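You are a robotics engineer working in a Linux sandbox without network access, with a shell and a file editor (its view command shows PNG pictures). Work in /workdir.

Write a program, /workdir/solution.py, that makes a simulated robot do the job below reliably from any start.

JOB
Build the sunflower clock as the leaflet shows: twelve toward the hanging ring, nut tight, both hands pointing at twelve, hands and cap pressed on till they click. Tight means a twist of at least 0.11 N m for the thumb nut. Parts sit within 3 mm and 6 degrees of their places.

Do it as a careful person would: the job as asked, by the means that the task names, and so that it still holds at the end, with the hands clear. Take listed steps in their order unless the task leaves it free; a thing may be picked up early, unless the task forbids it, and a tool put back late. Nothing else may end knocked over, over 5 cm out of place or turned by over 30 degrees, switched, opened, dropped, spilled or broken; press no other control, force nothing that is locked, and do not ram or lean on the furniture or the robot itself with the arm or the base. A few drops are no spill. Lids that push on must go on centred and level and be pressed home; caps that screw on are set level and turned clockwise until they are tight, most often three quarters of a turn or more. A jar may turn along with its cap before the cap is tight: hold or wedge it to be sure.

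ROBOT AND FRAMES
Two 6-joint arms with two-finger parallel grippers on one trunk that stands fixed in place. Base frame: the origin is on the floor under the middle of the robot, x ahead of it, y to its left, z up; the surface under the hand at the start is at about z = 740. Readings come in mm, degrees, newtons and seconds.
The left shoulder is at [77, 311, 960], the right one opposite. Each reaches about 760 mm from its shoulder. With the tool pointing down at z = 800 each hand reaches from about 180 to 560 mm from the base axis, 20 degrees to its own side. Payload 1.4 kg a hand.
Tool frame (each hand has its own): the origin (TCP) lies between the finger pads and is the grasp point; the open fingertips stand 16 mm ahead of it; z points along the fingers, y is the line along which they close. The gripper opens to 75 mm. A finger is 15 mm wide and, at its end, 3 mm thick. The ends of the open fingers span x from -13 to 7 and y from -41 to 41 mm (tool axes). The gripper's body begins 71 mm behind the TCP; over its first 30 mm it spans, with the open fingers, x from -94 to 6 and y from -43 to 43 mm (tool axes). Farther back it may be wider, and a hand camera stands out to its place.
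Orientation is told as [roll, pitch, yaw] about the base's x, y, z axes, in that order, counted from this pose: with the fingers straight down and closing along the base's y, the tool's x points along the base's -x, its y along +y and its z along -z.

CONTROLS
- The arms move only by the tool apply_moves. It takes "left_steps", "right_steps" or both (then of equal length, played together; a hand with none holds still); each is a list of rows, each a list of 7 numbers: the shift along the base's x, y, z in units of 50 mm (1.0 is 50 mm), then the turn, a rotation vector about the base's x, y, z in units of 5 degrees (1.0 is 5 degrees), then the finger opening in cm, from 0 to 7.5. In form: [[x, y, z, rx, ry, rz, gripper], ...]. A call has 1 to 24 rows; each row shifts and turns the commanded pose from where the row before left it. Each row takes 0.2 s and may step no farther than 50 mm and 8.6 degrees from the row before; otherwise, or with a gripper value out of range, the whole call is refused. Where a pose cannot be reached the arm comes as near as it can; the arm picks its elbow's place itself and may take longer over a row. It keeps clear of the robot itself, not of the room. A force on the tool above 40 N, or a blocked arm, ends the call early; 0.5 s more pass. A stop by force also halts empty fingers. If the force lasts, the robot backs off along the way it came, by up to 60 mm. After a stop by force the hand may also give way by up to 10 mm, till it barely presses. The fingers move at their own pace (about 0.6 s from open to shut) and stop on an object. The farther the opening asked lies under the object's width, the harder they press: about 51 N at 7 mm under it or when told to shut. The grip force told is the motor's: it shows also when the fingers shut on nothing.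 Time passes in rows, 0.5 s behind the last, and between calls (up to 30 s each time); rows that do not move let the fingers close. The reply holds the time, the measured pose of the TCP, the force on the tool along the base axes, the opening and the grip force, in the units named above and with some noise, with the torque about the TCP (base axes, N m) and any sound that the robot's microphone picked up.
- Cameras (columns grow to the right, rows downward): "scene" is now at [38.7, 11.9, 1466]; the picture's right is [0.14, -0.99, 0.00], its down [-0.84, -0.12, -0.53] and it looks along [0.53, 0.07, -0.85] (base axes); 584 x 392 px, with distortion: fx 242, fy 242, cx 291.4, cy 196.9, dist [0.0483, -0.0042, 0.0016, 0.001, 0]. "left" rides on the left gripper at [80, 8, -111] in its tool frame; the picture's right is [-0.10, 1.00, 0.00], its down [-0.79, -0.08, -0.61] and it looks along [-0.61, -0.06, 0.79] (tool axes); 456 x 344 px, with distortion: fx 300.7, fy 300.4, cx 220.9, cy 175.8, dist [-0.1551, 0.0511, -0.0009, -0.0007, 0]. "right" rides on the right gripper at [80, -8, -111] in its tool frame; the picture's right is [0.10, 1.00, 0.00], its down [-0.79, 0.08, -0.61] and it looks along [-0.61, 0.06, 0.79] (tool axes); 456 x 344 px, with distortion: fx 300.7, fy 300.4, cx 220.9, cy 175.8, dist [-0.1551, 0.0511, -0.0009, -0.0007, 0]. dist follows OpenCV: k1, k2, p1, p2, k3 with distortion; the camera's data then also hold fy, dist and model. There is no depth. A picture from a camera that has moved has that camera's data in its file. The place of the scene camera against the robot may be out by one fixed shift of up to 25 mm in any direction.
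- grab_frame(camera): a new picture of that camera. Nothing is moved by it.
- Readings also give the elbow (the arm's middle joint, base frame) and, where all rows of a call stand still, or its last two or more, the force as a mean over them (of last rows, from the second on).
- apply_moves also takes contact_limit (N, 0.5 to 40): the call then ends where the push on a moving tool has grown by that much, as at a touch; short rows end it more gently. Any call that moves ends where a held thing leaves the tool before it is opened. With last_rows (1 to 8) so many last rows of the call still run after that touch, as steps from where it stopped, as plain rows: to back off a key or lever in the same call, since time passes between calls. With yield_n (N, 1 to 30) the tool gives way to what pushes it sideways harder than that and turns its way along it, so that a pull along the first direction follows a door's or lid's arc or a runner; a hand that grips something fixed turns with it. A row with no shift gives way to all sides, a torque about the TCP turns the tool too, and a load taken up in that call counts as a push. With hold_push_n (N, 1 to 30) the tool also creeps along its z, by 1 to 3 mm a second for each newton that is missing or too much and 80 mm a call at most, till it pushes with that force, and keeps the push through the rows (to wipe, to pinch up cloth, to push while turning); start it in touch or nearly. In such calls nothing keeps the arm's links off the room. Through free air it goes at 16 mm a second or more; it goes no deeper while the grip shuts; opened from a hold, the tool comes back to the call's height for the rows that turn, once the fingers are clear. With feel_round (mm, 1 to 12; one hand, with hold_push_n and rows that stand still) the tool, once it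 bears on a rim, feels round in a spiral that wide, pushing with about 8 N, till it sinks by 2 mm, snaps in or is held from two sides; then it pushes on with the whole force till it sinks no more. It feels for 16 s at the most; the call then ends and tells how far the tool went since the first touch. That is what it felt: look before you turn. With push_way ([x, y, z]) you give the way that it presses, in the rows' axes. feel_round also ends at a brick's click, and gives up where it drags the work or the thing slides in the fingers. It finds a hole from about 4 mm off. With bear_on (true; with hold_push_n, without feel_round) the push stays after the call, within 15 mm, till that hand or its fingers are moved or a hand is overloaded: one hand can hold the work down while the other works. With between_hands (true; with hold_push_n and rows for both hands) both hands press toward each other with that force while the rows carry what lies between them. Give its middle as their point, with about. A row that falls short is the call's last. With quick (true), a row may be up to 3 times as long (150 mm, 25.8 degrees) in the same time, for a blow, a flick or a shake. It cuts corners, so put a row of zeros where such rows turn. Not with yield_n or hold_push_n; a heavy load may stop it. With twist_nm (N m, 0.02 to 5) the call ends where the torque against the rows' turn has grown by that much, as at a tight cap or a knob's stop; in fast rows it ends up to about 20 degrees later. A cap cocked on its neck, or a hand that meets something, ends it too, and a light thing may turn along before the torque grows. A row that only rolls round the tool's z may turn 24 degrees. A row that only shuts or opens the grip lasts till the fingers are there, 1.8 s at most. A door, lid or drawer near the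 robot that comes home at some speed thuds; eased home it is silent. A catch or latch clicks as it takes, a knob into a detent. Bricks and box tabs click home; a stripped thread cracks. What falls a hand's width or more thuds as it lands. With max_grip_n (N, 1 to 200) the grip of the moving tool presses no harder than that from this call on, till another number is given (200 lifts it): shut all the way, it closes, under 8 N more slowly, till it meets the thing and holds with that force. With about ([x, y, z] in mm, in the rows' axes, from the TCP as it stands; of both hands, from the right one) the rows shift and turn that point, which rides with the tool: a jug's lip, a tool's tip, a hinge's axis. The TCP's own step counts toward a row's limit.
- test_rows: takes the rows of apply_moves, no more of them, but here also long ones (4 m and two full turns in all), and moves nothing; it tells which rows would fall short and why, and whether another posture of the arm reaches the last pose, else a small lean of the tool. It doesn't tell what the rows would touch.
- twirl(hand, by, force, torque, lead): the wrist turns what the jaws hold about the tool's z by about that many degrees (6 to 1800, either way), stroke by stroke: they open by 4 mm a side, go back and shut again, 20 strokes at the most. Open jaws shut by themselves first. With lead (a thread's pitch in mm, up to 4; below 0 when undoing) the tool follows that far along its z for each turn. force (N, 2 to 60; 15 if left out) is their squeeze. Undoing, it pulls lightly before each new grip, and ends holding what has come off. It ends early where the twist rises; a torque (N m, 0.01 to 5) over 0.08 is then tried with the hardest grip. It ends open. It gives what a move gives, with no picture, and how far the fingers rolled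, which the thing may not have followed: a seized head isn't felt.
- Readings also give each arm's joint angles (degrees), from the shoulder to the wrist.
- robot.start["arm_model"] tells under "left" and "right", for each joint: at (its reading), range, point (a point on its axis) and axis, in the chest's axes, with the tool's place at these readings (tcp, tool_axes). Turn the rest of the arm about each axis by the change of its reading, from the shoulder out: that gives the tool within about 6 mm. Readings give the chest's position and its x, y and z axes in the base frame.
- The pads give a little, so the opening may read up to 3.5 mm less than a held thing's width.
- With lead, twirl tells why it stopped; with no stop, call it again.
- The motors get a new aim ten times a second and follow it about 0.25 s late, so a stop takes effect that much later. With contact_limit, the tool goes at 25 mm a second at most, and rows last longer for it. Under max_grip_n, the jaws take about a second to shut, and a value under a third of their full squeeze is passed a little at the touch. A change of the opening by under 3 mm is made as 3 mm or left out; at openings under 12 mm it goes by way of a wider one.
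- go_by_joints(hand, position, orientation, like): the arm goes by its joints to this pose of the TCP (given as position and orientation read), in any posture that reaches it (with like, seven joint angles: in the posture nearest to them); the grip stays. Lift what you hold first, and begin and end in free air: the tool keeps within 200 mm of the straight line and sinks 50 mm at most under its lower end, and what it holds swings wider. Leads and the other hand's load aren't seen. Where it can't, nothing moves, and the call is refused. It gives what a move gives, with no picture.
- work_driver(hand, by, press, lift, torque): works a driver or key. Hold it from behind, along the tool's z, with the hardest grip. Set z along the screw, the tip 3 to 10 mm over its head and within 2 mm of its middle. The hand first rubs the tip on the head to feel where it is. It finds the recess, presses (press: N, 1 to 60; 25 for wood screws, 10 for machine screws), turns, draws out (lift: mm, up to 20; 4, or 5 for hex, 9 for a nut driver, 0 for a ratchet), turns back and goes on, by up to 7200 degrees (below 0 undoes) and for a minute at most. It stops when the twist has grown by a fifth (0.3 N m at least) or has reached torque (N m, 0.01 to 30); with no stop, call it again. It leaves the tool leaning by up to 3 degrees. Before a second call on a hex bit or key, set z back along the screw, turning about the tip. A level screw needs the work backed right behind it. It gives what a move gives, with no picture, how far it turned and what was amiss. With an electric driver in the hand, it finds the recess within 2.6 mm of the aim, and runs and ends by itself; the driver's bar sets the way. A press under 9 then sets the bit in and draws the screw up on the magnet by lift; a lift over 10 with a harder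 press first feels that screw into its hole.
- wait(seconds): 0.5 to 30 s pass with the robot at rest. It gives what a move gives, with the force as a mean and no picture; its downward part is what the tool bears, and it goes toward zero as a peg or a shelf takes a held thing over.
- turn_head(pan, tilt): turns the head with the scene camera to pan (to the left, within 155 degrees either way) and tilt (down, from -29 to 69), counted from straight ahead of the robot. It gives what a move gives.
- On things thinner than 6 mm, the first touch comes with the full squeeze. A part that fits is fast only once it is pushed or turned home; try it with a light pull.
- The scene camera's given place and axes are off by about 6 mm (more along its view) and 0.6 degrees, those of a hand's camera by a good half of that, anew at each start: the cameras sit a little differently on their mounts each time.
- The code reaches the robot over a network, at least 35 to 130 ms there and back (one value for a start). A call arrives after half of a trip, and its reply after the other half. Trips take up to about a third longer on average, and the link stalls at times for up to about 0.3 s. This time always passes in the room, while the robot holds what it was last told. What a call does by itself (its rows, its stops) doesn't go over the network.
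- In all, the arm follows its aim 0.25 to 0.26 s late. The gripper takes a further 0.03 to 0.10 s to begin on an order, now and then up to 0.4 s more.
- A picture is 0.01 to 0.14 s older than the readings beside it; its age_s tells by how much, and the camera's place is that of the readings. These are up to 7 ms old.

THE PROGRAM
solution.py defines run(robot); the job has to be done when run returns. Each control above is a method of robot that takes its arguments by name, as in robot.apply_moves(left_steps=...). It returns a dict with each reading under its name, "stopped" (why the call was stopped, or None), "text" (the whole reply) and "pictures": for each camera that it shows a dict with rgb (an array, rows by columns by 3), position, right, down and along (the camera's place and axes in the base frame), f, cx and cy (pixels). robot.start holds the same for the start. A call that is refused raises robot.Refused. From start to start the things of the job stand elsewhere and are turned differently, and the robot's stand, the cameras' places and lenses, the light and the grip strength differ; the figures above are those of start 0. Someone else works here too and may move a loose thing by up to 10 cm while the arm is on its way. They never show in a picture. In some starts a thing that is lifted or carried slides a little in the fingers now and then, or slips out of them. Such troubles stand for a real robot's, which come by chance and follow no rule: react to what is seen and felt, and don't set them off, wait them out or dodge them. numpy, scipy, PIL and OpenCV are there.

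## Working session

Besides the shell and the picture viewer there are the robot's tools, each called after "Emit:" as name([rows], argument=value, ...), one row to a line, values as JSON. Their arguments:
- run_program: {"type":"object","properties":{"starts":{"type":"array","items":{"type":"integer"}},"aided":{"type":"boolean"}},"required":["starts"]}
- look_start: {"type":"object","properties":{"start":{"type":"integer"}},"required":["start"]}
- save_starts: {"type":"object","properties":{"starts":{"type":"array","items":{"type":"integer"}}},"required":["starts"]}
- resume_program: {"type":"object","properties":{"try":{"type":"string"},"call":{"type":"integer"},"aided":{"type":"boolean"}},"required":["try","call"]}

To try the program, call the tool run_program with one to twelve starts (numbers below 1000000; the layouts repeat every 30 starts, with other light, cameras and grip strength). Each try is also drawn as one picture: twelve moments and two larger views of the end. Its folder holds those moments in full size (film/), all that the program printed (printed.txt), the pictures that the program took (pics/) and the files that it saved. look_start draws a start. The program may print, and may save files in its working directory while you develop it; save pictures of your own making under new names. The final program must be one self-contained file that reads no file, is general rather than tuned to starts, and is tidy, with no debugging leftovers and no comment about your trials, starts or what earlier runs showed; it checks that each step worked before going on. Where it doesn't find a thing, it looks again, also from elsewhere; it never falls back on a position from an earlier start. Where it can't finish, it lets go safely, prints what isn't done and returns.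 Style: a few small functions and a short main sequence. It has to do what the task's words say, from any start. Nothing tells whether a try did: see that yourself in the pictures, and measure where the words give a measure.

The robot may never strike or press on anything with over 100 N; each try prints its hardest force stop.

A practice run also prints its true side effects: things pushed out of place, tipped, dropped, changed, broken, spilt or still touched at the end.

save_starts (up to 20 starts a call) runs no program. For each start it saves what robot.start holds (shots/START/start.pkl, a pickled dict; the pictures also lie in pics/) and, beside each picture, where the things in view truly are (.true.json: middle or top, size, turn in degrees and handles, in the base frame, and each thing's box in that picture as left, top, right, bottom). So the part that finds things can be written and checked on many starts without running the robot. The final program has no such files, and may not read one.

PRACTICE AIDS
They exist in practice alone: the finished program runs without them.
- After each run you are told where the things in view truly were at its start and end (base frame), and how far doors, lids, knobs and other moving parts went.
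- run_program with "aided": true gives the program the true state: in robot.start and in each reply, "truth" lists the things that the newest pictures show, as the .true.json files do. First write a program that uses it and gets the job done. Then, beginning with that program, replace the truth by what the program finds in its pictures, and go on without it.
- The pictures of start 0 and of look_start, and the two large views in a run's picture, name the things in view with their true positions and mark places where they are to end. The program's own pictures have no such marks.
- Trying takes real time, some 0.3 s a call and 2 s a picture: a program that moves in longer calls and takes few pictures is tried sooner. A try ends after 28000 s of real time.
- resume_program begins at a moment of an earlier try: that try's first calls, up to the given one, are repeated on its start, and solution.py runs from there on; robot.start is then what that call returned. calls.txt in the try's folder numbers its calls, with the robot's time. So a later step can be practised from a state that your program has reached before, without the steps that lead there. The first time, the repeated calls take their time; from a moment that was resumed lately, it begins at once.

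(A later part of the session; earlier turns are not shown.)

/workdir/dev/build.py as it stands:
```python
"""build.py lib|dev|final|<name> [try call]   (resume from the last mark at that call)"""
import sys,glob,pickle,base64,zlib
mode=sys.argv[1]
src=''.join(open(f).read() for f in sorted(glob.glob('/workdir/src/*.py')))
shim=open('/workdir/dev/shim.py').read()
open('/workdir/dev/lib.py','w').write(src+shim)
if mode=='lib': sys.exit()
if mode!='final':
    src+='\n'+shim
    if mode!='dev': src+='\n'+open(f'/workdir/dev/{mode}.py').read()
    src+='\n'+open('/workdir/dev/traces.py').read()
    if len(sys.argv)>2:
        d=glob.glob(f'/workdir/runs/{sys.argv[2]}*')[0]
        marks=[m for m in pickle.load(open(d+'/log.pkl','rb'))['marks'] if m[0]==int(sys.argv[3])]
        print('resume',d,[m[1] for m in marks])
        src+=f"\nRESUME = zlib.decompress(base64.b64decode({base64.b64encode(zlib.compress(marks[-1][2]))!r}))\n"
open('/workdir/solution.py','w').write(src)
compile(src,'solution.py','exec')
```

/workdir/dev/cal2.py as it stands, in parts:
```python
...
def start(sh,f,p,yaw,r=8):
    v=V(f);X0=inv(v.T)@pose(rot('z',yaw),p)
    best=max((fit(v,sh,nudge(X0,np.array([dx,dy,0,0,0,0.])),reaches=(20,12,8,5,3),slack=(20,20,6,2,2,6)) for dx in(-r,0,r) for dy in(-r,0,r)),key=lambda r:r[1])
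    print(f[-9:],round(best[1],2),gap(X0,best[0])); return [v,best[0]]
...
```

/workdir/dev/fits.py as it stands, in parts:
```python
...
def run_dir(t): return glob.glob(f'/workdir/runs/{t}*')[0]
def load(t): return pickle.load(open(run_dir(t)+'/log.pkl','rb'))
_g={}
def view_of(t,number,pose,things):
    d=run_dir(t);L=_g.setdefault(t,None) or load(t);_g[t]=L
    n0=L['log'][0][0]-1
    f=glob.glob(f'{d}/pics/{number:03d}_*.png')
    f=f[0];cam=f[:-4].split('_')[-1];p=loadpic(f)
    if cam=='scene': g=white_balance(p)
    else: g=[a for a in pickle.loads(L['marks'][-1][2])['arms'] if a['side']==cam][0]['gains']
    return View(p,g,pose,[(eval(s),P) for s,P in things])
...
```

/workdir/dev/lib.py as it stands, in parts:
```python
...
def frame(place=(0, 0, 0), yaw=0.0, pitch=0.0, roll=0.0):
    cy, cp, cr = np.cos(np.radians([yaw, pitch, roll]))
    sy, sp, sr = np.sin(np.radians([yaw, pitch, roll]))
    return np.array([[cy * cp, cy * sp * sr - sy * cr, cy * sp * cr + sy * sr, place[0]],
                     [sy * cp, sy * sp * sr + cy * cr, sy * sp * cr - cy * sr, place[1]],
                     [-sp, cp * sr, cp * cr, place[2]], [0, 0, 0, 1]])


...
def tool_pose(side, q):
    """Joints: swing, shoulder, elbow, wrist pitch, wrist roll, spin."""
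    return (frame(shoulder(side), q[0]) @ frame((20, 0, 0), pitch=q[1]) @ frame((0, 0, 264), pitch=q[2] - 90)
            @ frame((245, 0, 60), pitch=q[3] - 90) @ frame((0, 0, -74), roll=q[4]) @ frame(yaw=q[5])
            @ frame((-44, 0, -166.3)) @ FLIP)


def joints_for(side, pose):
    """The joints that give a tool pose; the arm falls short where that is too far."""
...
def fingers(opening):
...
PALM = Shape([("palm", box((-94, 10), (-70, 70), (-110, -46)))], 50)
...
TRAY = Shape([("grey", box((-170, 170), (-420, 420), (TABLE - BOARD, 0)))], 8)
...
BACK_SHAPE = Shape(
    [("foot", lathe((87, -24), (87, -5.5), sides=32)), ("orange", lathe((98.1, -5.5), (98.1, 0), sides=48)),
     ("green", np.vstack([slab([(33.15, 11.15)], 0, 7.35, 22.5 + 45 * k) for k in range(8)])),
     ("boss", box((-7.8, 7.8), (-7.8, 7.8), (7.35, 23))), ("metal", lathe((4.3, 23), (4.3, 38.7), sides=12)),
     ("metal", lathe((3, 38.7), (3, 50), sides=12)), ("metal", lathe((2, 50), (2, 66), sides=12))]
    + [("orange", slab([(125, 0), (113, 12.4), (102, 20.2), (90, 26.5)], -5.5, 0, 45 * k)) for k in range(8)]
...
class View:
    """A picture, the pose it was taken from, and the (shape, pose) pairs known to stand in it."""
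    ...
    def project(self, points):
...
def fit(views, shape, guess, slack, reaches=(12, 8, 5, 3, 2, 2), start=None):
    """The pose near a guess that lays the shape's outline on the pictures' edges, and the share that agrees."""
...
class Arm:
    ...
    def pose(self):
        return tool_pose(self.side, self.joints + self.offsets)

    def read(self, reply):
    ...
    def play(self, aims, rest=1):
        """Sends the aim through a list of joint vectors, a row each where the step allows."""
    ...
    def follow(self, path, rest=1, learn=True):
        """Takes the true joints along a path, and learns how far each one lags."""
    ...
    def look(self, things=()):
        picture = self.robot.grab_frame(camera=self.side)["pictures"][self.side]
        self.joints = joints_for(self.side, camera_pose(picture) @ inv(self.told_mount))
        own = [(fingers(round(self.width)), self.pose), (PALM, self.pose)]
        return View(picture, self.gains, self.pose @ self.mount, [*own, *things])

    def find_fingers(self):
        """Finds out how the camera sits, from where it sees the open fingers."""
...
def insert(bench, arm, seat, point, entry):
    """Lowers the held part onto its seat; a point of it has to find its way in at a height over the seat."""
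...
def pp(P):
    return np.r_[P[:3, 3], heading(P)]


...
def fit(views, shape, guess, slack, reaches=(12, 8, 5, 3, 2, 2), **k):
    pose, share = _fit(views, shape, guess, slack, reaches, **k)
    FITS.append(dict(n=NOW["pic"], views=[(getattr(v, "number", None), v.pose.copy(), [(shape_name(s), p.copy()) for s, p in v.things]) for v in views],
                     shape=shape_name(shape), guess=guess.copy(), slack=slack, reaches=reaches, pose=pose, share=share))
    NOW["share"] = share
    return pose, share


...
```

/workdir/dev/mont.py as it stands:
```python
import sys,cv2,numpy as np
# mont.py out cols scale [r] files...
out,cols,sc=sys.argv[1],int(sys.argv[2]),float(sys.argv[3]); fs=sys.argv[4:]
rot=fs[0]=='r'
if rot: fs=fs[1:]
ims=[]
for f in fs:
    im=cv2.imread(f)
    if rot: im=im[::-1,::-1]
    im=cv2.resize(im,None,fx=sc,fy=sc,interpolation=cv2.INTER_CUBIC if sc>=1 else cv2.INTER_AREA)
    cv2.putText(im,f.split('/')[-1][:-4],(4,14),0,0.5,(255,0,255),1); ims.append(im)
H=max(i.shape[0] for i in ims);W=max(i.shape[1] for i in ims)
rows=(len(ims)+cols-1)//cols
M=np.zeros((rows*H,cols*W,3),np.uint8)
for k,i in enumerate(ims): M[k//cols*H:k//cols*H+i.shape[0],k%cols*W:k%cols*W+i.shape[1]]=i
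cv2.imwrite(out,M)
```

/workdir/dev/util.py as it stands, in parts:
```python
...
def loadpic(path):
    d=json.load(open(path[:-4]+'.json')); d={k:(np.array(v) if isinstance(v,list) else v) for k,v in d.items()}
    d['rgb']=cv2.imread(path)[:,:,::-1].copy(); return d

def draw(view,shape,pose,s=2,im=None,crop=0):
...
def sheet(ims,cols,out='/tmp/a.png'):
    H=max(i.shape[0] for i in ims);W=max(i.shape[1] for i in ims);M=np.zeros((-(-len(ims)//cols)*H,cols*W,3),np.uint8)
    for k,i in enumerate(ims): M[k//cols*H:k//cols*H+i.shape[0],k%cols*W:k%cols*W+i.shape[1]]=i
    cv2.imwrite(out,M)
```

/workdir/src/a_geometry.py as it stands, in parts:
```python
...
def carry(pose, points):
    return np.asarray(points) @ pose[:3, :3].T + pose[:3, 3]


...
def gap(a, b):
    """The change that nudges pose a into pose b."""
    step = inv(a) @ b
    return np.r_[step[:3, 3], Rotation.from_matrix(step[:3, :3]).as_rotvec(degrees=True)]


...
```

```bash
cd /workdir; ls runs/008_start0/film; python dev/mont.py /tmp/a.png 3 1.1 runs/008_start0/pics/018_right.png runs/008_start0/pics/014_right.png $(ls runs/008_start0/film/*.png | tail -2); cat runs/008_start0/pics/018_right.json; python - <<'E'
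import pickle
d=pickle.load(open('shots/0/start.pkl','rb'))
for j in d['arm_model']['right']['joints'] if isinstance(d['arm_model']['right'],dict) and 'joints' in d['arm_model']['right'] else [d['arm_model']['right']]: print(j)
E
```

```text
00_0s.png
01_0s.png
02_5s.png
03_5s.png
04_5s.png
05_5s.png
06_13s.png
07_13s.png
08_20s.png
09_20s.png
10_24s.png
11_24s.png
{"position": [325.1, 122.2, 961.5], "right": [-0.0148, 0.9495, 0.3132], "down": [0.5975, -0.2428, 0.7642], "along": [0.8017, 0.1985, -0.5639], "f": 300.7, "cx": 220.9, "cy": 175.8, "fy": 300.4, "dist": [-0.1551, 0.0511, -0.0009, -0.0007, 0], "model": "radial", "age_s": 0.093}{'at': [28.04, 10.73, 0.0, 94.35, 74.72, 89.13, 27.44], 'range': [[-148.0, 173.0], [-88.0, 118.0], [0.0, 0.0], [2.0, 175.0], [-88.0, 88.0], [2.0, 178.0], [-118.0, 118.0]], 'point': [[60.0, -300.0, -40.9], [77.6, -290.6, 0.0], [77.6, -290.6, 0.0], [121.0, -267.5, 259.4], [343.6, -148.9, 253.6], [378.7, -130.2, 179.7], [343.7, -148.3, 144.3]], 'axis': [[0.0, 0.0, 1.0], [-0.4701, 0.8826, 0.0], [0.0, 0.0, 0.0], [-0.4701, 0.8826, 0.0], [-0.4701, 0.8826, 0.0], [-0.8826, -0.4701, -0.0036], [-0.0039, 0.015, -0.9999]], 'slides': [False, False, False, False, False, False, False], 'tcp': [299.2, -146.8, 13.5], 'tool_axes': [[-0.9999, -0.0106, 0.0038], [-0.0106, 0.9998, 0.0151], [-0.0039, 0.015, -0.9999]]}
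```

View /tmp/a.png

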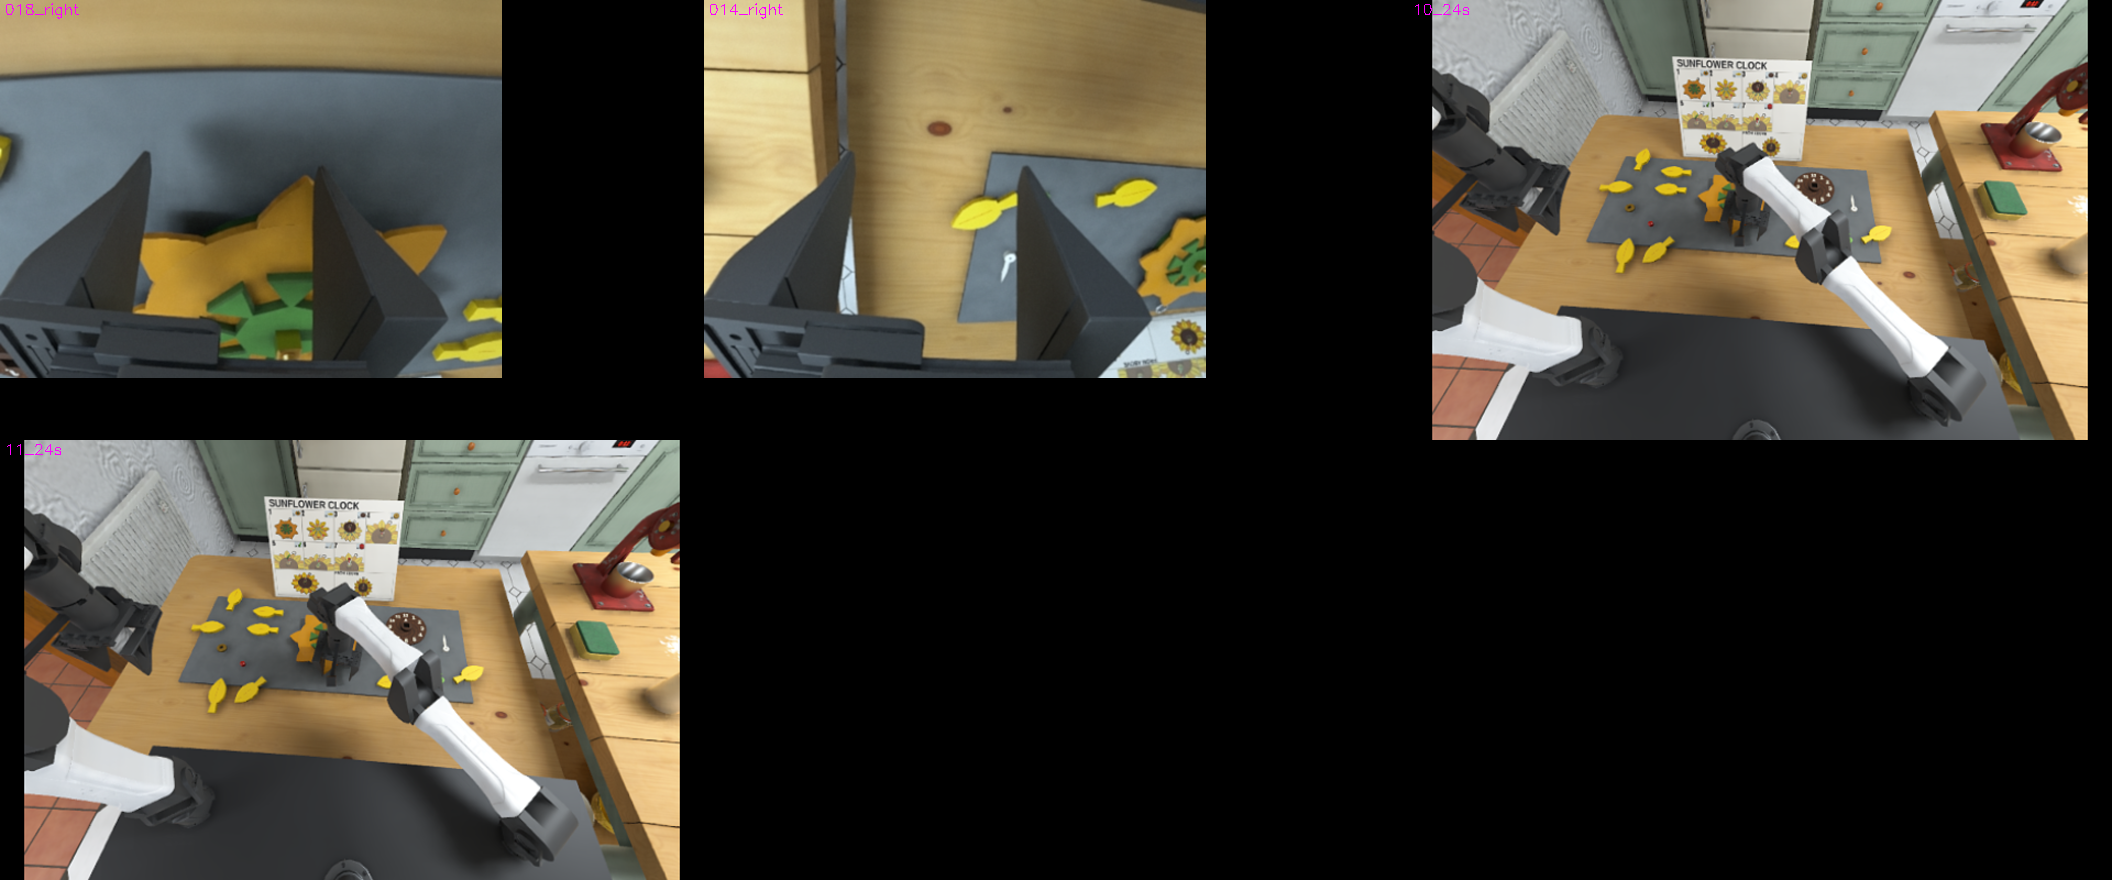

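```bash
cd /workdir; cat > /tmp/x.py <<'E'
import sys;sys.path.insert(0,'/workdir/dev')
from util import *
from lib import *
p=loadpic('runs/008_start0/pics/018_right.png')
L=pickle.load(open('runs/008_start0/log.pkl','rb'));a=pickle.loads(L['marks'][-1][2])['arms'][1]
print(a['joints'])
clock=frame((534,107,773))
res=[]
for j4 in range(60,100,4):
  for d2 in (0,3,6):
    q=a['joints'].copy();q[3]=j4;q[1]+=d2;T=tool_pose('right',q)
    v=View(p,a['gains'],T@a['mount'],[(fingers(75),T),(PALM,T)])
    P,sh=fit([v],BACK_SHAPE,clock,(40,40,40,8,8,10),(30,20,12,8,5,3,2,2))
    res.append((sh,j4,d2,P,v,T))
res.sort(key=lambda r:-r[0])
for r in res[:4]:
    Tt=clock@inv(r[3])@r[5];print(r[:3],pp(Tt),joints_for('right',Tt))
sheet([draw(res[0][4],BACK_SHAPE,res[0][3])],1)
E
python /tmp/x.py
```

```text
[ 46.8  65.6  28.4  61.9   0.8 -54.1]
(1.0, 84, 3) [402.8  71.5 787.9 175.3] [ 42.8  77.1  24.7  77.1   2.5 -47.5]
(1.0, 84, 6) [402.8  71.5 788.  175.3] [ 42.8  77.3  24.4  77.3   2.5 -47.5]
(1.0, 88, 3) [402.8  71.5 788.  175.3] [ 42.8  77.3  24.3  77.4   2.5 -47.5]
(1.0, 88, 6) [402.8  71.5 788.1 175.3] [ 42.8  77.5  24.   77.6   2.5 -47.5]
```

View /tmp/a.png

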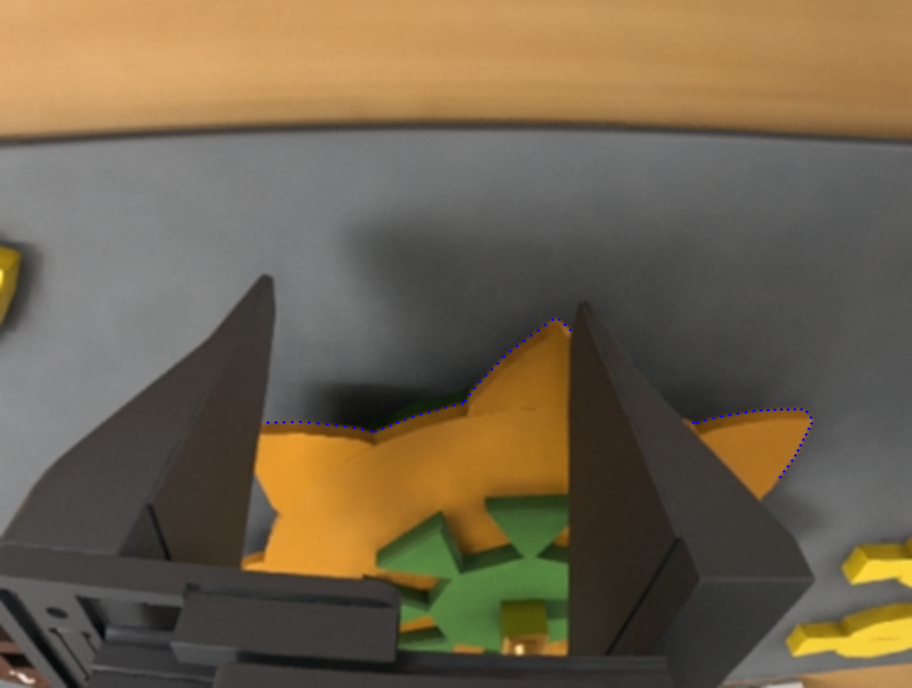

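```bash
cd /workdir; cat >> /tmp/x.py <<'E'
ims=[]
T=tool_pose('right',a['joints'])
for v,P in ((res[0][4],res[0][3]),(View(p,a['gains'],T@a['mount']),clock)):
    im=cv2.resize(p['rgb'][:,:,::-1],None,fx=2,fy=2)
    for u in v.project(carry(P,BACK_SHAPE.marks[:,:3])): cv2.circle(im,tuple(np.int32(u*2)),1,(255,0,0))
    for u in v.project(carry(P@frame((0,0,-24)),TRAY.marks[:,:3])): cv2.circle(im,tuple(np.int32(u*2)),2,(0,0,255))
    ims.append(im)
sheet(ims,2)
E
python /tmp/x.py
```

```text
[ 46.8  65.6  28.4  61.9   0.8 -54.1]
(1.0, 84, 3) [402.8  71.5 787.9 175.3] [ 42.8  77.1  24.7  77.1   2.5 -47.5]
(1.0, 84, 6) [402.8  71.5 788.  175.3] [ 42.8  77.3  24.4  77.3   2.5 -47.5]
(1.0, 88, 3) [402.8  71.5 788.  175.3] [ 42.8  77.3  24.3  77.4   2.5 -47.5]
(1.0, 88, 6) [402.8  71.5 788.1 175.3] [ 42.8  77.5  24.   77.6   2.5 -47.5]
```

View /tmp/a.png

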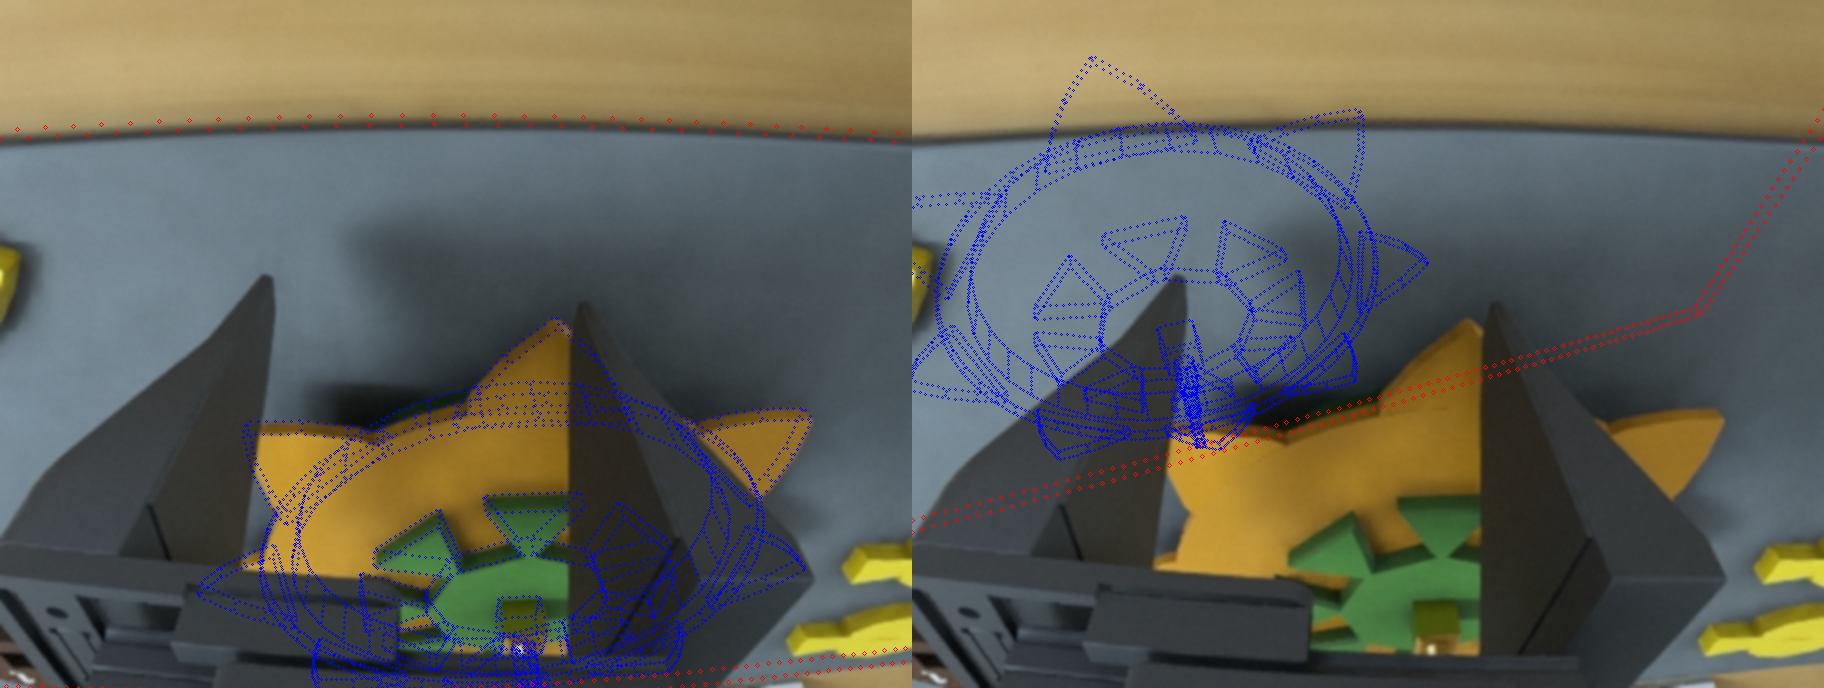

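```bash
cd /workdir; python - <<'E'
p='/workdir/dev/fits.py';s=open(p).read()
s=s.replace('''    n0=L['log'][0][0]-1
    f=glob.glob(f'{d}/pics/{number:03d}_*.png')
    f=f[0];cam''','''    f=pic_file(t,number);cam''')
s=s.replace('''def view_of(''','''def pic_file(t,number):
    d=run_dir(t);L=_g.setdefault(t,None) or load(t);_g[t]=L
    ns=[l[0] for l in L['log'] if l[1]=='grab_frame']
    fs=sorted(glob.glob(f'{d}/pics/*.png'),key=lambda f:int(f.split('/')[-1].split('_')[0]))[-len(ns):]
    return fs[ns.index(number)]
def view_of(''')
open(p,'w').write(s)
E
cat > dev/e3.py <<'E'
def main(bench):
    arm = bench.arms[1]
    arm.find_fingers()
    clock = frame((534, 107, 773))
    def probe(q):
        arm.follow(np.linspace(arm.joints, q, int(abs(q - arm.joints).max() / 4) + 3)[1:], rest=2, learn=False)
        v = arm.look()
        P, sh = max((fit([v], BACK_SHAPE, frame((x, 0, z)) @ clock, (40, 40, 40, 8, 8, 10), (30, 20, 12, 8, 5, 3, 2, 2)) for x in (-20, 20) for z in (0, 30)), key=second)
        T = clock @ inv(P) @ arm.pose
        print("aim", arm.aim, "lag", arm.aim - arm.joints, "F", arm.force, "true-read", T[:3, 3] - arm.pose[:3, 3], gap(arm.pose, T)[3:], round(sh, 2))
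    for j3 in (70, 55, 45, 38, 33, 29, 26, 23, 20):
        j2 = 66 - j3 * 0.55
        probe(np.array([41, j2, j3, 180 - j2 - j3 - 28, 0, 0]))
    for j4 in (60, 75, 80, 84, 87):
        probe(np.array([41, 42, 50, j4, 0, -30]))
E
python dev/build.py e3
```

```text
(no output)
```

Emit:
resume_program(try="008_start0", call=13, aided=true)

```text
start 0: the program ran to its end; ended at 20 s after 0 calls; force stops 0; side effects: none; picture: runs/009_start0/film.png
truly, at the start (base frame, mm): clock back middle [546.0, 107.0, 794.0], turned -90.0 degrees; wooden petal middle [350.0, 313.0, 751.0], turned 137.0 degrees; wooden petal middle [330.0, 401.0, 750.0], turned 1.0 degrees; wooden petal middle [565.0, 330.0, 754.0], turned 90.0 degrees; wooden petal middle [640.0, 330.0, 754.0], turned 90.0 degrees; wooden petal middle [447.0, -310.0, 754.0], turned -60.0 degrees; wooden petal middle [409.0, -93.0, 754.0], turned 107.0 degrees; wooden petal middle [561.0, 504.0, 754.0], turned -82.0 degrees; wooden petal middle [688.0, 460.0, 754.0], turned -3.0 degrees; seed face middle [608.0, -134.0, 758.0], turned -90.0 degrees; thumb nut middle [485.0, 437.0, 753.0], turned -90.0 degrees; hour hand middle [438.0, -228.0, 753.0], turned -90.0 degrees; minute hand middle [558.0, -254.0, 753.0], turned -90.0 degrees; end cap middle [434.0, 357.0, 755.0], turned 126.0 degrees; sunflower clock parts board middle [534.0, 107.0, 744.0], turned -90.0 degrees; sponge middle [485.0, -555.0, 896.0]
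truly, at the end (base frame, mm): clock back middle [546.0, 107.0, 794.0], turned -90.0 degrees; wooden petal middle [350.0, 313.0, 751.0], turned 137.0 degrees; wooden petal middle [330.0, 401.0, 750.0], turned 1.0 degrees; wooden petal middle [565.0, 330.0, 754.0], turned 90.0 degrees; wooden petal middle [640.0, 330.0, 754.0], turned 90.0 degrees; wooden petal middle [447.0, -310.0, 754.0], turned -60.0 degrees; wooden petal middle [409.0, -93.0, 754.0], turned 107.0 degrees; wooden petal middle [561.0, 504.0, 754.0], turned -82.0 degrees; wooden petal middle [688.0, 460.0, 754.0], turned -3.0 degrees; seed face middle [608.0, -134.0, 758.0], turned -90.0 degrees; thumb nut middle [485.0, 437.0, 753.0], turned -90.0 degrees; hour hand middle [438.0, -228.0, 753.0], turned -90.0 degrees; minute hand middle [558.0, -254.0, 753.0], turned -90.0 degrees; end cap middle [434.0, 357.0, 755.0], turned 126.0 degrees; coffee bean beaker middle [340.0, -650.0, 920.0], turned 90.0 degrees; sponge middle [485.0, -555.0, 896.0]
Traceback (most recent call last):
  File "solution.py", line 1296, in run
    main(restore(RESUME, robot) if RESUME else Bench(robot))
                                               ~~~~~^^^^^^^
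  File "solution.py", line 1253, in _bench_init
    _bench(self, robot)
    ~~~~~~^^^^^^^^^^^^^
  File "solution.py", line 669, in __init__
    self.robot, self.arms = robot, [Arm(robot, side) for side in SIDES]
                                    ~~~^^^^^^^^^^^^^
  File "solution.py", line 504, in __init__
    picture = robot.start["pictures"][side]
              ~~~~~~~~~~~~~~~~~~~~~~~^^^^^^
KeyError: 'left'

calls 0 sim 0.0 real 0 cpu 0
```

```bash
cd /workdir; python - <<'E'
p='/workdir/dev/e3.py';s=open(p).read()
s=s.replace('''    arm.find_fingers()
''','''    for k in range(2):
        r = bench.robot.wait(seconds=1)
        print(r["right_position"], r["right_orientation"], r["right_joint angles"], r["right_wrist_force"])
        arm.look()
    arm.read(r)
    arm.play(np.linspace(arm.aim, [41, 27, 70, 55, 0, 0], 20))
    print(arm.aim - arm.joints)
''')
open(p,'w').write(s)
E
python dev/build.py e3 008 15
```

```text
resume /workdir/runs/008_start0 ['end']
```

Emit:
resume_program(try="008_start0", call=15, aided=true)

```text
start 0: the program ran to its end; ended at 38 s after 8 calls; force stops 2, the hardest at 40 N; side effects: none; picture: runs/010_start0/film.png
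truly, at the start (base frame, mm): clock back middle [546.0, 107.0, 794.0], turned -90.0 degrees; wooden petal middle [350.0, 313.0, 751.0], turned 137.0 degrees; wooden petal middle [330.0, 401.0, 750.0], turned 1.0 degrees; wooden petal middle [565.0, 330.0, 754.0], turned 90.0 degrees; wooden petal middle [640.0, 330.0, 754.0], turned 90.0 degrees; wooden petal middle [447.0, -310.0, 754.0], turned -60.0 degrees; wooden petal middle [409.0, -93.0, 754.0], turned 107.0 degrees; wooden petal middle [561.0, 504.0, 754.0], turned -82.0 degrees; wooden petal middle [688.0, 460.0, 754.0], turned -3.0 degrees; seed face middle [608.0, -134.0, 758.0], turned -90.0 degrees; thumb nut middle [485.0, 437.0, 753.0], turned -90.0 degrees; hour hand middle [438.0, -228.0, 753.0], turned -90.0 degrees; minute hand middle [558.0, -254.0, 753.0], turned -90.0 degrees; end cap middle [434.0, 357.0, 755.0], turned 126.0 degrees; sunflower clock parts board middle [534.0, 107.0, 744.0], turned -90.0 degrees; sponge middle [485.0, -555.0, 896.0]
truly, at the end (base frame, mm): clock back middle [546.0, 107.0, 794.0], turned -90.0 degrees; wooden petal middle [350.0, 313.0, 751.0], turned 137.0 degrees; wooden petal middle [330.0, 401.0, 750.0], turned 1.0 degrees; wooden petal middle [565.0, 330.0, 754.0], turned 90.0 degrees; wooden petal middle [640.0, 330.0, 754.0], turned 90.0 degrees; wooden petal middle [447.0, -310.0, 754.0], turned -60.0 degrees; wooden petal middle [409.0, -93.0, 754.0], turned 107.0 degrees; wooden petal middle [561.0, 504.0, 754.0], turned -82.0 degrees; wooden petal middle [688.0, 460.0, 754.0], turned -3.0 degrees; seed face middle [608.0, -134.0, 758.0], turned -90.0 degrees; thumb nut middle [485.0, 437.0, 753.0], turned -90.0 degrees; minute hand middle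 [558.0, -254.0, 753.0], turned -90.0 degrees; end cap middle [434.0, 357.0, 755.0], turned 126.0 degrees; sunflower clock parts board middle [534.0, 107.0, 744.0], turned -90.0 degrees; sunflower clock leaflet middle [825.0, 117.0, 873.0], turned -89.0 degrees
[425.0, 138.8, 846.0] [15.6, -11.3, -8.8] [46.7, 67.4, 0.0, 31.8, 61.6, 90.3, 54.0] [-5.6, -5.6, -4.3]
[421.6, 135.8, 838.3] [14.6, -10.5, -8.6] [46.7, 67.4, 0.0, 33.2, 61.4, 90.1, 54.0] [-12.1, -12.3, -6.5]
[  4.7 -15.3  17.3   8.2 -21.3  -1.8]
aim [41.1 26.  70.8 55.9 -0.6 -0.8] lag [  5.8 -13.8  15.7   9.1 -23.4  -2.4] F [8.6 5.4 2.8] true-read [ 148.7  -92.8 -100.1] [-36.4  -6.7  11.1] 0.21
^^^^^^^^^^^^^^^^^^^^^^^^^^
  File "solution.py", line 1270, in probe
    arm.follow(np.linspace(arm.joints, q, int(abs(q - arm.joints).max() / 4) + 3)[1:], rest=2, learn=False)
    ~~~~~~~~~~^^^^^^^^^^^^^^^^^^^^^^^^^^^^^^^^^^^^^^^^^^^^^^^^^^^^^^^^^^^^^^^^^^^^^^^^^^^^^^^^^^^^^^^^^^^^^
  File "solution.py", line 545, in follow
    self.play(aims, rest)
    ~~~~~~~~~^^^^^^^^^^^^
  File "solution.py", line 534, in play
    raise Missed(f"the {self.side} arm was stopped: {reply['stopped']}")
<run_path>.Missed: the right arm was stopped: stopped in row 11 (right hand): the force on the tool passed its limit at 40 N (the readings are from after the stop); the commanded pose is now the measured one

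calls 23 sim 38.0 real 13 cpu 1
```

```bash
cd /workdir; cat runs/010_start0/say.txt | cut -c1-300 | head; python - <<'E'
import pickle
for l in pickle.load(open('runs/010_start0/log.pkl','rb'))['log']: print(l[0],l[1],{k:(len(v) if isinstance(v,list) else v) for k,v in l[2].items()},l[3].get('t'),l[3].get('right_position'),l[3].get('right_joint angles'),l[3].get('right_wrist_force'),l[3]['text'].split('\n')[-4][:80] if l[1]!='grab_frame' else '')
E
ls runs/010_start0/pics; python dev/mont.py /tmp/a.png 3 1.1 $(ls runs/010_start0/pics/*right.png | tail -3)
```

```text
[16 25s]    >> wait stops so far: 1, the hardest at 40 N | stopped (right hand): the force on the tool passed its limit at 40 N (the readings are from after the stop); the commanded pose is now the measured one
[18 27s]    >> wait stops so far: 1, the hardest at 40 N
[20 32s]    >> apply_moves stops so far: 1, the hardest at 40 N
[21 34s]    >> apply_moves stops so far: 1, the hardest at 40 N
[23 38s]    >> apply_moves stops so far: 2, the hardest at 40 N | stopped in row 11 (right hand): the force on the tool passed its limit at 40 N (the readings are from after the stop); the commanded pose is now the measured one
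[23 38s] Traceback (most recent call last):
  File "solution.py", line 1302, in run
    main(restore(RESUME, robot) if RESUME else Bench(robot))
    ~~~~^^^^^^^^^^^^^^^^^^^^^^^^^^^^^^^^^^^^^^^^^^^^^^^^^^^^
  File "solution.py", line 1277, in main
16 wait {'seconds': 1} 25.2 [425.0, 138.8, 846.0] [46.7, 67.4, 0.0, 31.8, 61.6, 90.3, 54.0] [-5.6, -5.6, -4.3] chest axes: [[1.0, 0.0, 0.0], [0.0, 1.0, 0.0], [0.0, 0.0, 1.0]]
17 grab_frame {'camera': 'right'} None None None None 
18 wait {'seconds': 1} 26.8 [421.6, 135.8, 838.3] [46.7, 67.4, 0.0, 33.2, 61.4, 90.1, 54.0] [-12.1, -12.3, -6.5] chest position: [-0.1, -0.1, 960.0]
19 grab_frame {'camera': 'right'} None None None None 
20 apply_moves {'right_steps': 21} 31.6 [471.5, 76.0, 986.1] [36.3, 42.3, 0.0, 52.7, 46.8, 68.7, -1.8] [6.2, 5.2, 0.9] chest position: [-0.1, -0.1, 960.0]
21 apply_moves {'right_steps': 11} 34.4 [468.6, 67.8, 996.5] [35.4, 40.2, 0.0, 54.3, 47.2, 67.3, -1.6] [8.6, 5.4, 2.8] chest position: [-0.1, -0.1, 960.0]
22 grab_frame {'camera': 'right'} None None None None 
23 apply_moves {'right_steps': 13} 38.0 [492.6, 95.1, 1001.2] [34.9, 54.7, 0.0, 29.0, 56.4, 62.6, -0.1] [-10.1, -5.9, -2.9] chest axes: [[1.0, 0.0, 0.0], [0.0, 1.0, 0.0], [0.0, 0.0, 1.0]]
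020_right.json
020_right.png
022_right.json
022_right.png
024_right.json
024_right.png
028_right.json
028_right.png
```

View /tmp/a.png

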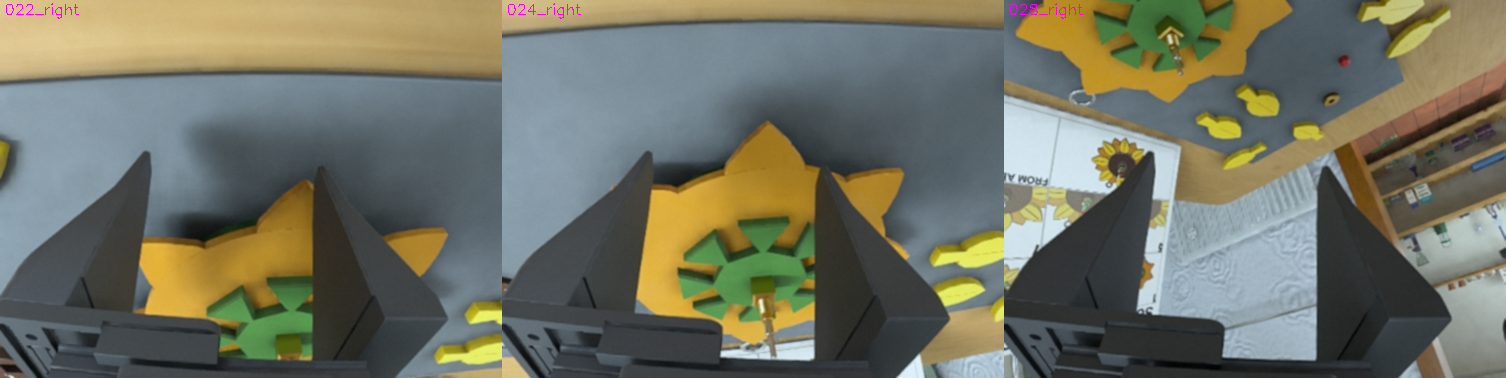

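```bash
cd /workdir; cat > dev/e3.py <<'E'
def main(bench):
    arm = bench.arms[1]
    arm.find_fingers()
    clock = frame((534, 107, 773))
    def probe(q):
        arm.follow(np.linspace(arm.joints, q, int(abs(q - arm.joints).max() / 4) + 3)[1:], rest=2, learn=False)
        v = arm.look()
        P, sh = max((fit([v], BACK_SHAPE, frame((x, y, 0)) @ clock, (40, 40, 40, 8, 8, 10), (30, 20, 12, 8, 5, 3, 2, 2)) for x in (-15, 15) for y in (-15, 15)), key=second)
        T = clock @ inv(P) @ arm.pose
        print("aim", arm.aim, "lag", arm.aim - arm.joints, "F", arm.force, "true-read", T[:3, 3] - arm.pose[:3, 3], gap(arm.pose, T)[3:], round(sh, 2))
    for j4 in (65, 75, 80, 84, 86):
        probe(np.array([41, 30, 60, j4, 0, 0]))
    for j3 in (60, 50, 44, 50, 40, 46, 36, 42, 33):
        j2 = 70 - j3 * 0.55
        probe(np.array([41, j2, j3, 180 - j2 - j3 - 15, 0, 0]))
E
python dev/build.py e3
```

```text
(no output)
```

Emit:
run_program(starts=[0], aided=true)

```text
start 0: the program ran to its end; ended at 34 s after 29 calls; force stops 0; side effects: none; picture: runs/011_start0/film.png
truly, at the start (base frame, mm): clock back middle [546.0, 107.0, 794.0], turned -90.0 degrees; wooden petal middle [350.0, 313.0, 751.0], turned 137.0 degrees; wooden petal middle [330.0, 401.0, 750.0], turned 1.0 degrees; wooden petal middle [565.0, 330.0, 754.0], turned 90.0 degrees; wooden petal middle [640.0, 330.0, 754.0], turned 90.0 degrees; wooden petal middle [447.0, -310.0, 754.0], turned -60.0 degrees; wooden petal middle [409.0, -93.0, 754.0], turned 107.0 degrees; wooden petal middle [561.0, 504.0, 754.0], turned -82.0 degrees; wooden petal middle [688.0, 460.0, 754.0], turned -3.0 degrees; seed face middle [608.0, -134.0, 758.0], turned -90.0 degrees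; thumb nut middle [485.0, 437.0, 753.0], turned -90.0 degrees; hour hand middle [438.0, -228.0, 753.0], turned -90.0 degrees; minute hand middle [558.0, -254.0, 753.0], turned -90.0 degrees; end cap middle [434.0, 357.0, 755.0], turned 126.0 degrees; sunflower clock parts board middle [534.0, 107.0, 744.0], turned -90.0 degrees; sponge middle [485.0, -555.0, 896.0]
truly, at the end (base frame, mm): clock back middle [546.0, 107.0, 794.0], turned -90.0 degrees; wooden petal middle [350.0, 313.0, 751.0], turned 137.0 degrees; wooden petal middle [330.0, 401.0, 750.0], turned 1.0 degrees; wooden petal middle [565.0, 330.0, 754.0], turned 90.0 degrees; wooden petal middle [640.0, 330.0, 754.0], turned 90.0 degrees; wooden petal middle [409.0, -93.0, 754.0], turned 107.0 degrees; wooden petal middle [561.0, 504.0, 754.0], turned -82.0 degrees; wooden petal middle [688.0, 460.0, 754.0], turned -3.0 degrees; seed face middle [608.0, -134.0, 758.0], turned -90.0 degrees; thumb nut middle [485.0, 437.0, 753.0], turned -90.0 degrees; end cap middle [434.0, 357.0, 755.0], turned 126.0 degrees; sunflower clock parts board middle [534.0, 107.0, 744.0], turned -90.0 degrees; sunflower clock leaflet middle [825.0, 117.0, 873.0], turned -89.0 degrees
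aim [41.5 31.1 58.9 63.9 -0.8  0.7] lag [ 0.5  1.7 -1.7 -0.6 -0.1  0.9] F [-6.8 -6.  -3.7] true-read [-70.5 -82.2 -95.2] [ -0.9 -17.7   2.4] 0.2
aim [41.5 31.1 58.9 76.2  0.8  0.7] lag [ 0.2  1.4 -1.1  1.4  0.6  0.8] F [-0.8 -1.  -0.2] true-read [-116.3  120.9 -149.1] [ 17.7 -20.9  29.7] 0.23
aim [40.5 31.1 58.9 81.2 -0.8  0.7] lag [-0.4  1.5 -1.3  3.9 -0.9  0.7] F [-7.8 -5.4 -5.6] true-read [-110.7   67.5 -161.6] [ 11.1 -24.1  21.6] 0.27
aim [41.5 31.1 58.9 85.2 -0.8  0.7] lag [ 0.2  1.2 -0.8  7.5 -0.9  0.8] F [-1.  -0.8 -2.4] true-read [ -50.2 -201.4  -32.2] [ -7.8 -15.9 -16.2] 0.21
aim [40.5 31.1 61.1 87.2 -0.8  0.7] lag [-0.4  1.3 -0.6  9.5 -0.9  0.7] F [-4.  -1.8 -3.4] true-read [ -93.8   69.4 -160.1] [ 10.4 -23.5  21.6] 0.24
aim [40.5 38.  58.9 66.8 -0.8  0.7] lag [-0.1  1.4 -1.4 -0.8 -0.1  0.4] F [-6.8 -5.  -2.1] true-read [ -95.6   55.7 -117.4] [ 12.3 -20.5  22. ] 0.23
aim [41.5 43.5 48.9 73.7  0.8 -0.7] lag [ 0.6  2.3 -2.6  1.5  0.9 -0.7] F [-7.3 -7.5 -3. ] true-read [ -99.7   43.5 -122.7] [ 12.1 -23.2  22.9] 0.24
aim [41.5 46.8 42.9 76.3  0.8 -0.7] lag [ 0.5  2.3 -2.7  3.6  0.8 -0.7] F [-8.7 -7.9 -4.1] true-read [-128.3   27.5  -92.4] [ 13.1 -20.7  23.3] 0.21
aim [41.5 40.6 51.1 71.3  0.8 -0.7] lag [ 0.4 -0.9 -0.9  0.2  0.7 -0.6] F [7.4 5.  3. ] true-read [ -87.7   43.1 -125. ] [ 11.2 -23.2  23. ] 0.25
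aim [40.5 49.  38.9 78.2  0.8  0.7] lag [-0.1  1.9 -2.4  7.1  0.5  0.5] F [-8.5 -7.7 -4.8] true-read [-129.7   30.2  -63.8] [ 16.6 -16.9  21.6] 0.16
aim [41.5 42.8 47.1 75.5 -0.8 -0.7] lag [ 0.3 -1.4  0.6  1.7 -0.6 -0.5] F [3.9 2.6 0.2] true-read [ -86.    55.9 -125.3] [ 13.4 -23.8  24.8] 0.21
aim [40.5 51.2 34.9 80.   0.8  0.7] lag [-0.2  2.5 -3.6 10.4  0.6  0.6] F [-10.8  -9.2  -6.9] true-read [-115.8   67.7  -48.9] [ 24.  -11.3  24.2] 0.12
aim [41.5 45.  43.1 77.2 -0.8 -0.7] lag [ 0.4 -0.9  0.5  4.4 -0.6 -0.5] F [ 5.6  3.4 -0.3] true-read [-121.1   52.8  -67.2] [ 13.7 -17.5  30.8] 0.17
aim [40.5 52.9 31.9 81.3  0.8  0.7] lag [-0.1  2.3 -2.9 14.1  0.6  0.6] F [-10.8  -7.9  -7.3] true-read [  20.9 -115.    22.9] [-18.8  -0.   -9.5] 0.12
calls 29 sim 33.8 real 36 cpu 9
```

```bash
cd /workdir; cat > /tmp/x.py <<'E'
import sys;sys.path.insert(0,'/workdir/dev')
from fits import *
clock=frame((534,107,773));ims=[];seen=set()
for f in load('011')['fits']:
    if f['n'] in seen: continue
    seen.add(f['n']);v=view_of('011',*f['views'][0])
    im=(v.rgb[:,:,::-1]*255).astype(np.uint8).copy()
    for u in v.project(carry(clock,BACK_SHAPE.marks[::3,:3])): cv2.circle(im,tuple(np.int32(u)),0,(255,0,0))
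    for u in v.project(carry(clock@frame((0,0,-24)),TRAY.marks[:,:3])): cv2.circle(im,tuple(np.int32(u)),0,(0,0,255))
    ims.append(im[::-1,::-1])
sheet(ims,4)
E
python /tmp/x.py
```

```text
Traceback (most recent call last):
  File "/tmp/x.py", line 6, in <module>
    seen.add(f['n']);v=view_of('011',*f['views'][0])
                       ~~~~~~~^^^^^^^^^^^^^^^^^^^^^^
  File "/workdir/dev/fits.py", line 18, in view_of
    else: g=[a for a in pickle.loads(L['marks'][-1][2])['arms'] if a['side']==cam][0]['gains']
                                     ~~~~~~~~~~^^^^
IndexError: list index out of range
```

View /tmp/a.png

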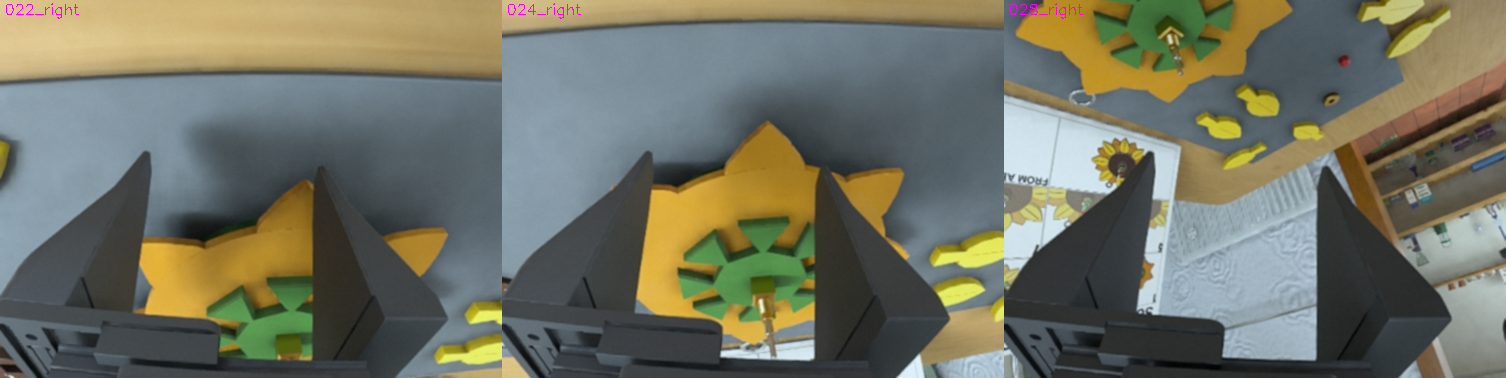

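```bash
cd /workdir; python - <<'E'
p='/workdir/dev/fits.py';s=open(p).read()
s=s.replace("if cam=='scene': g=","if cam=='scene' or not L['marks']: g=")
open(p,'w').write(s)
E
python /tmp/x.py && echo ok
```

```text
ok
```

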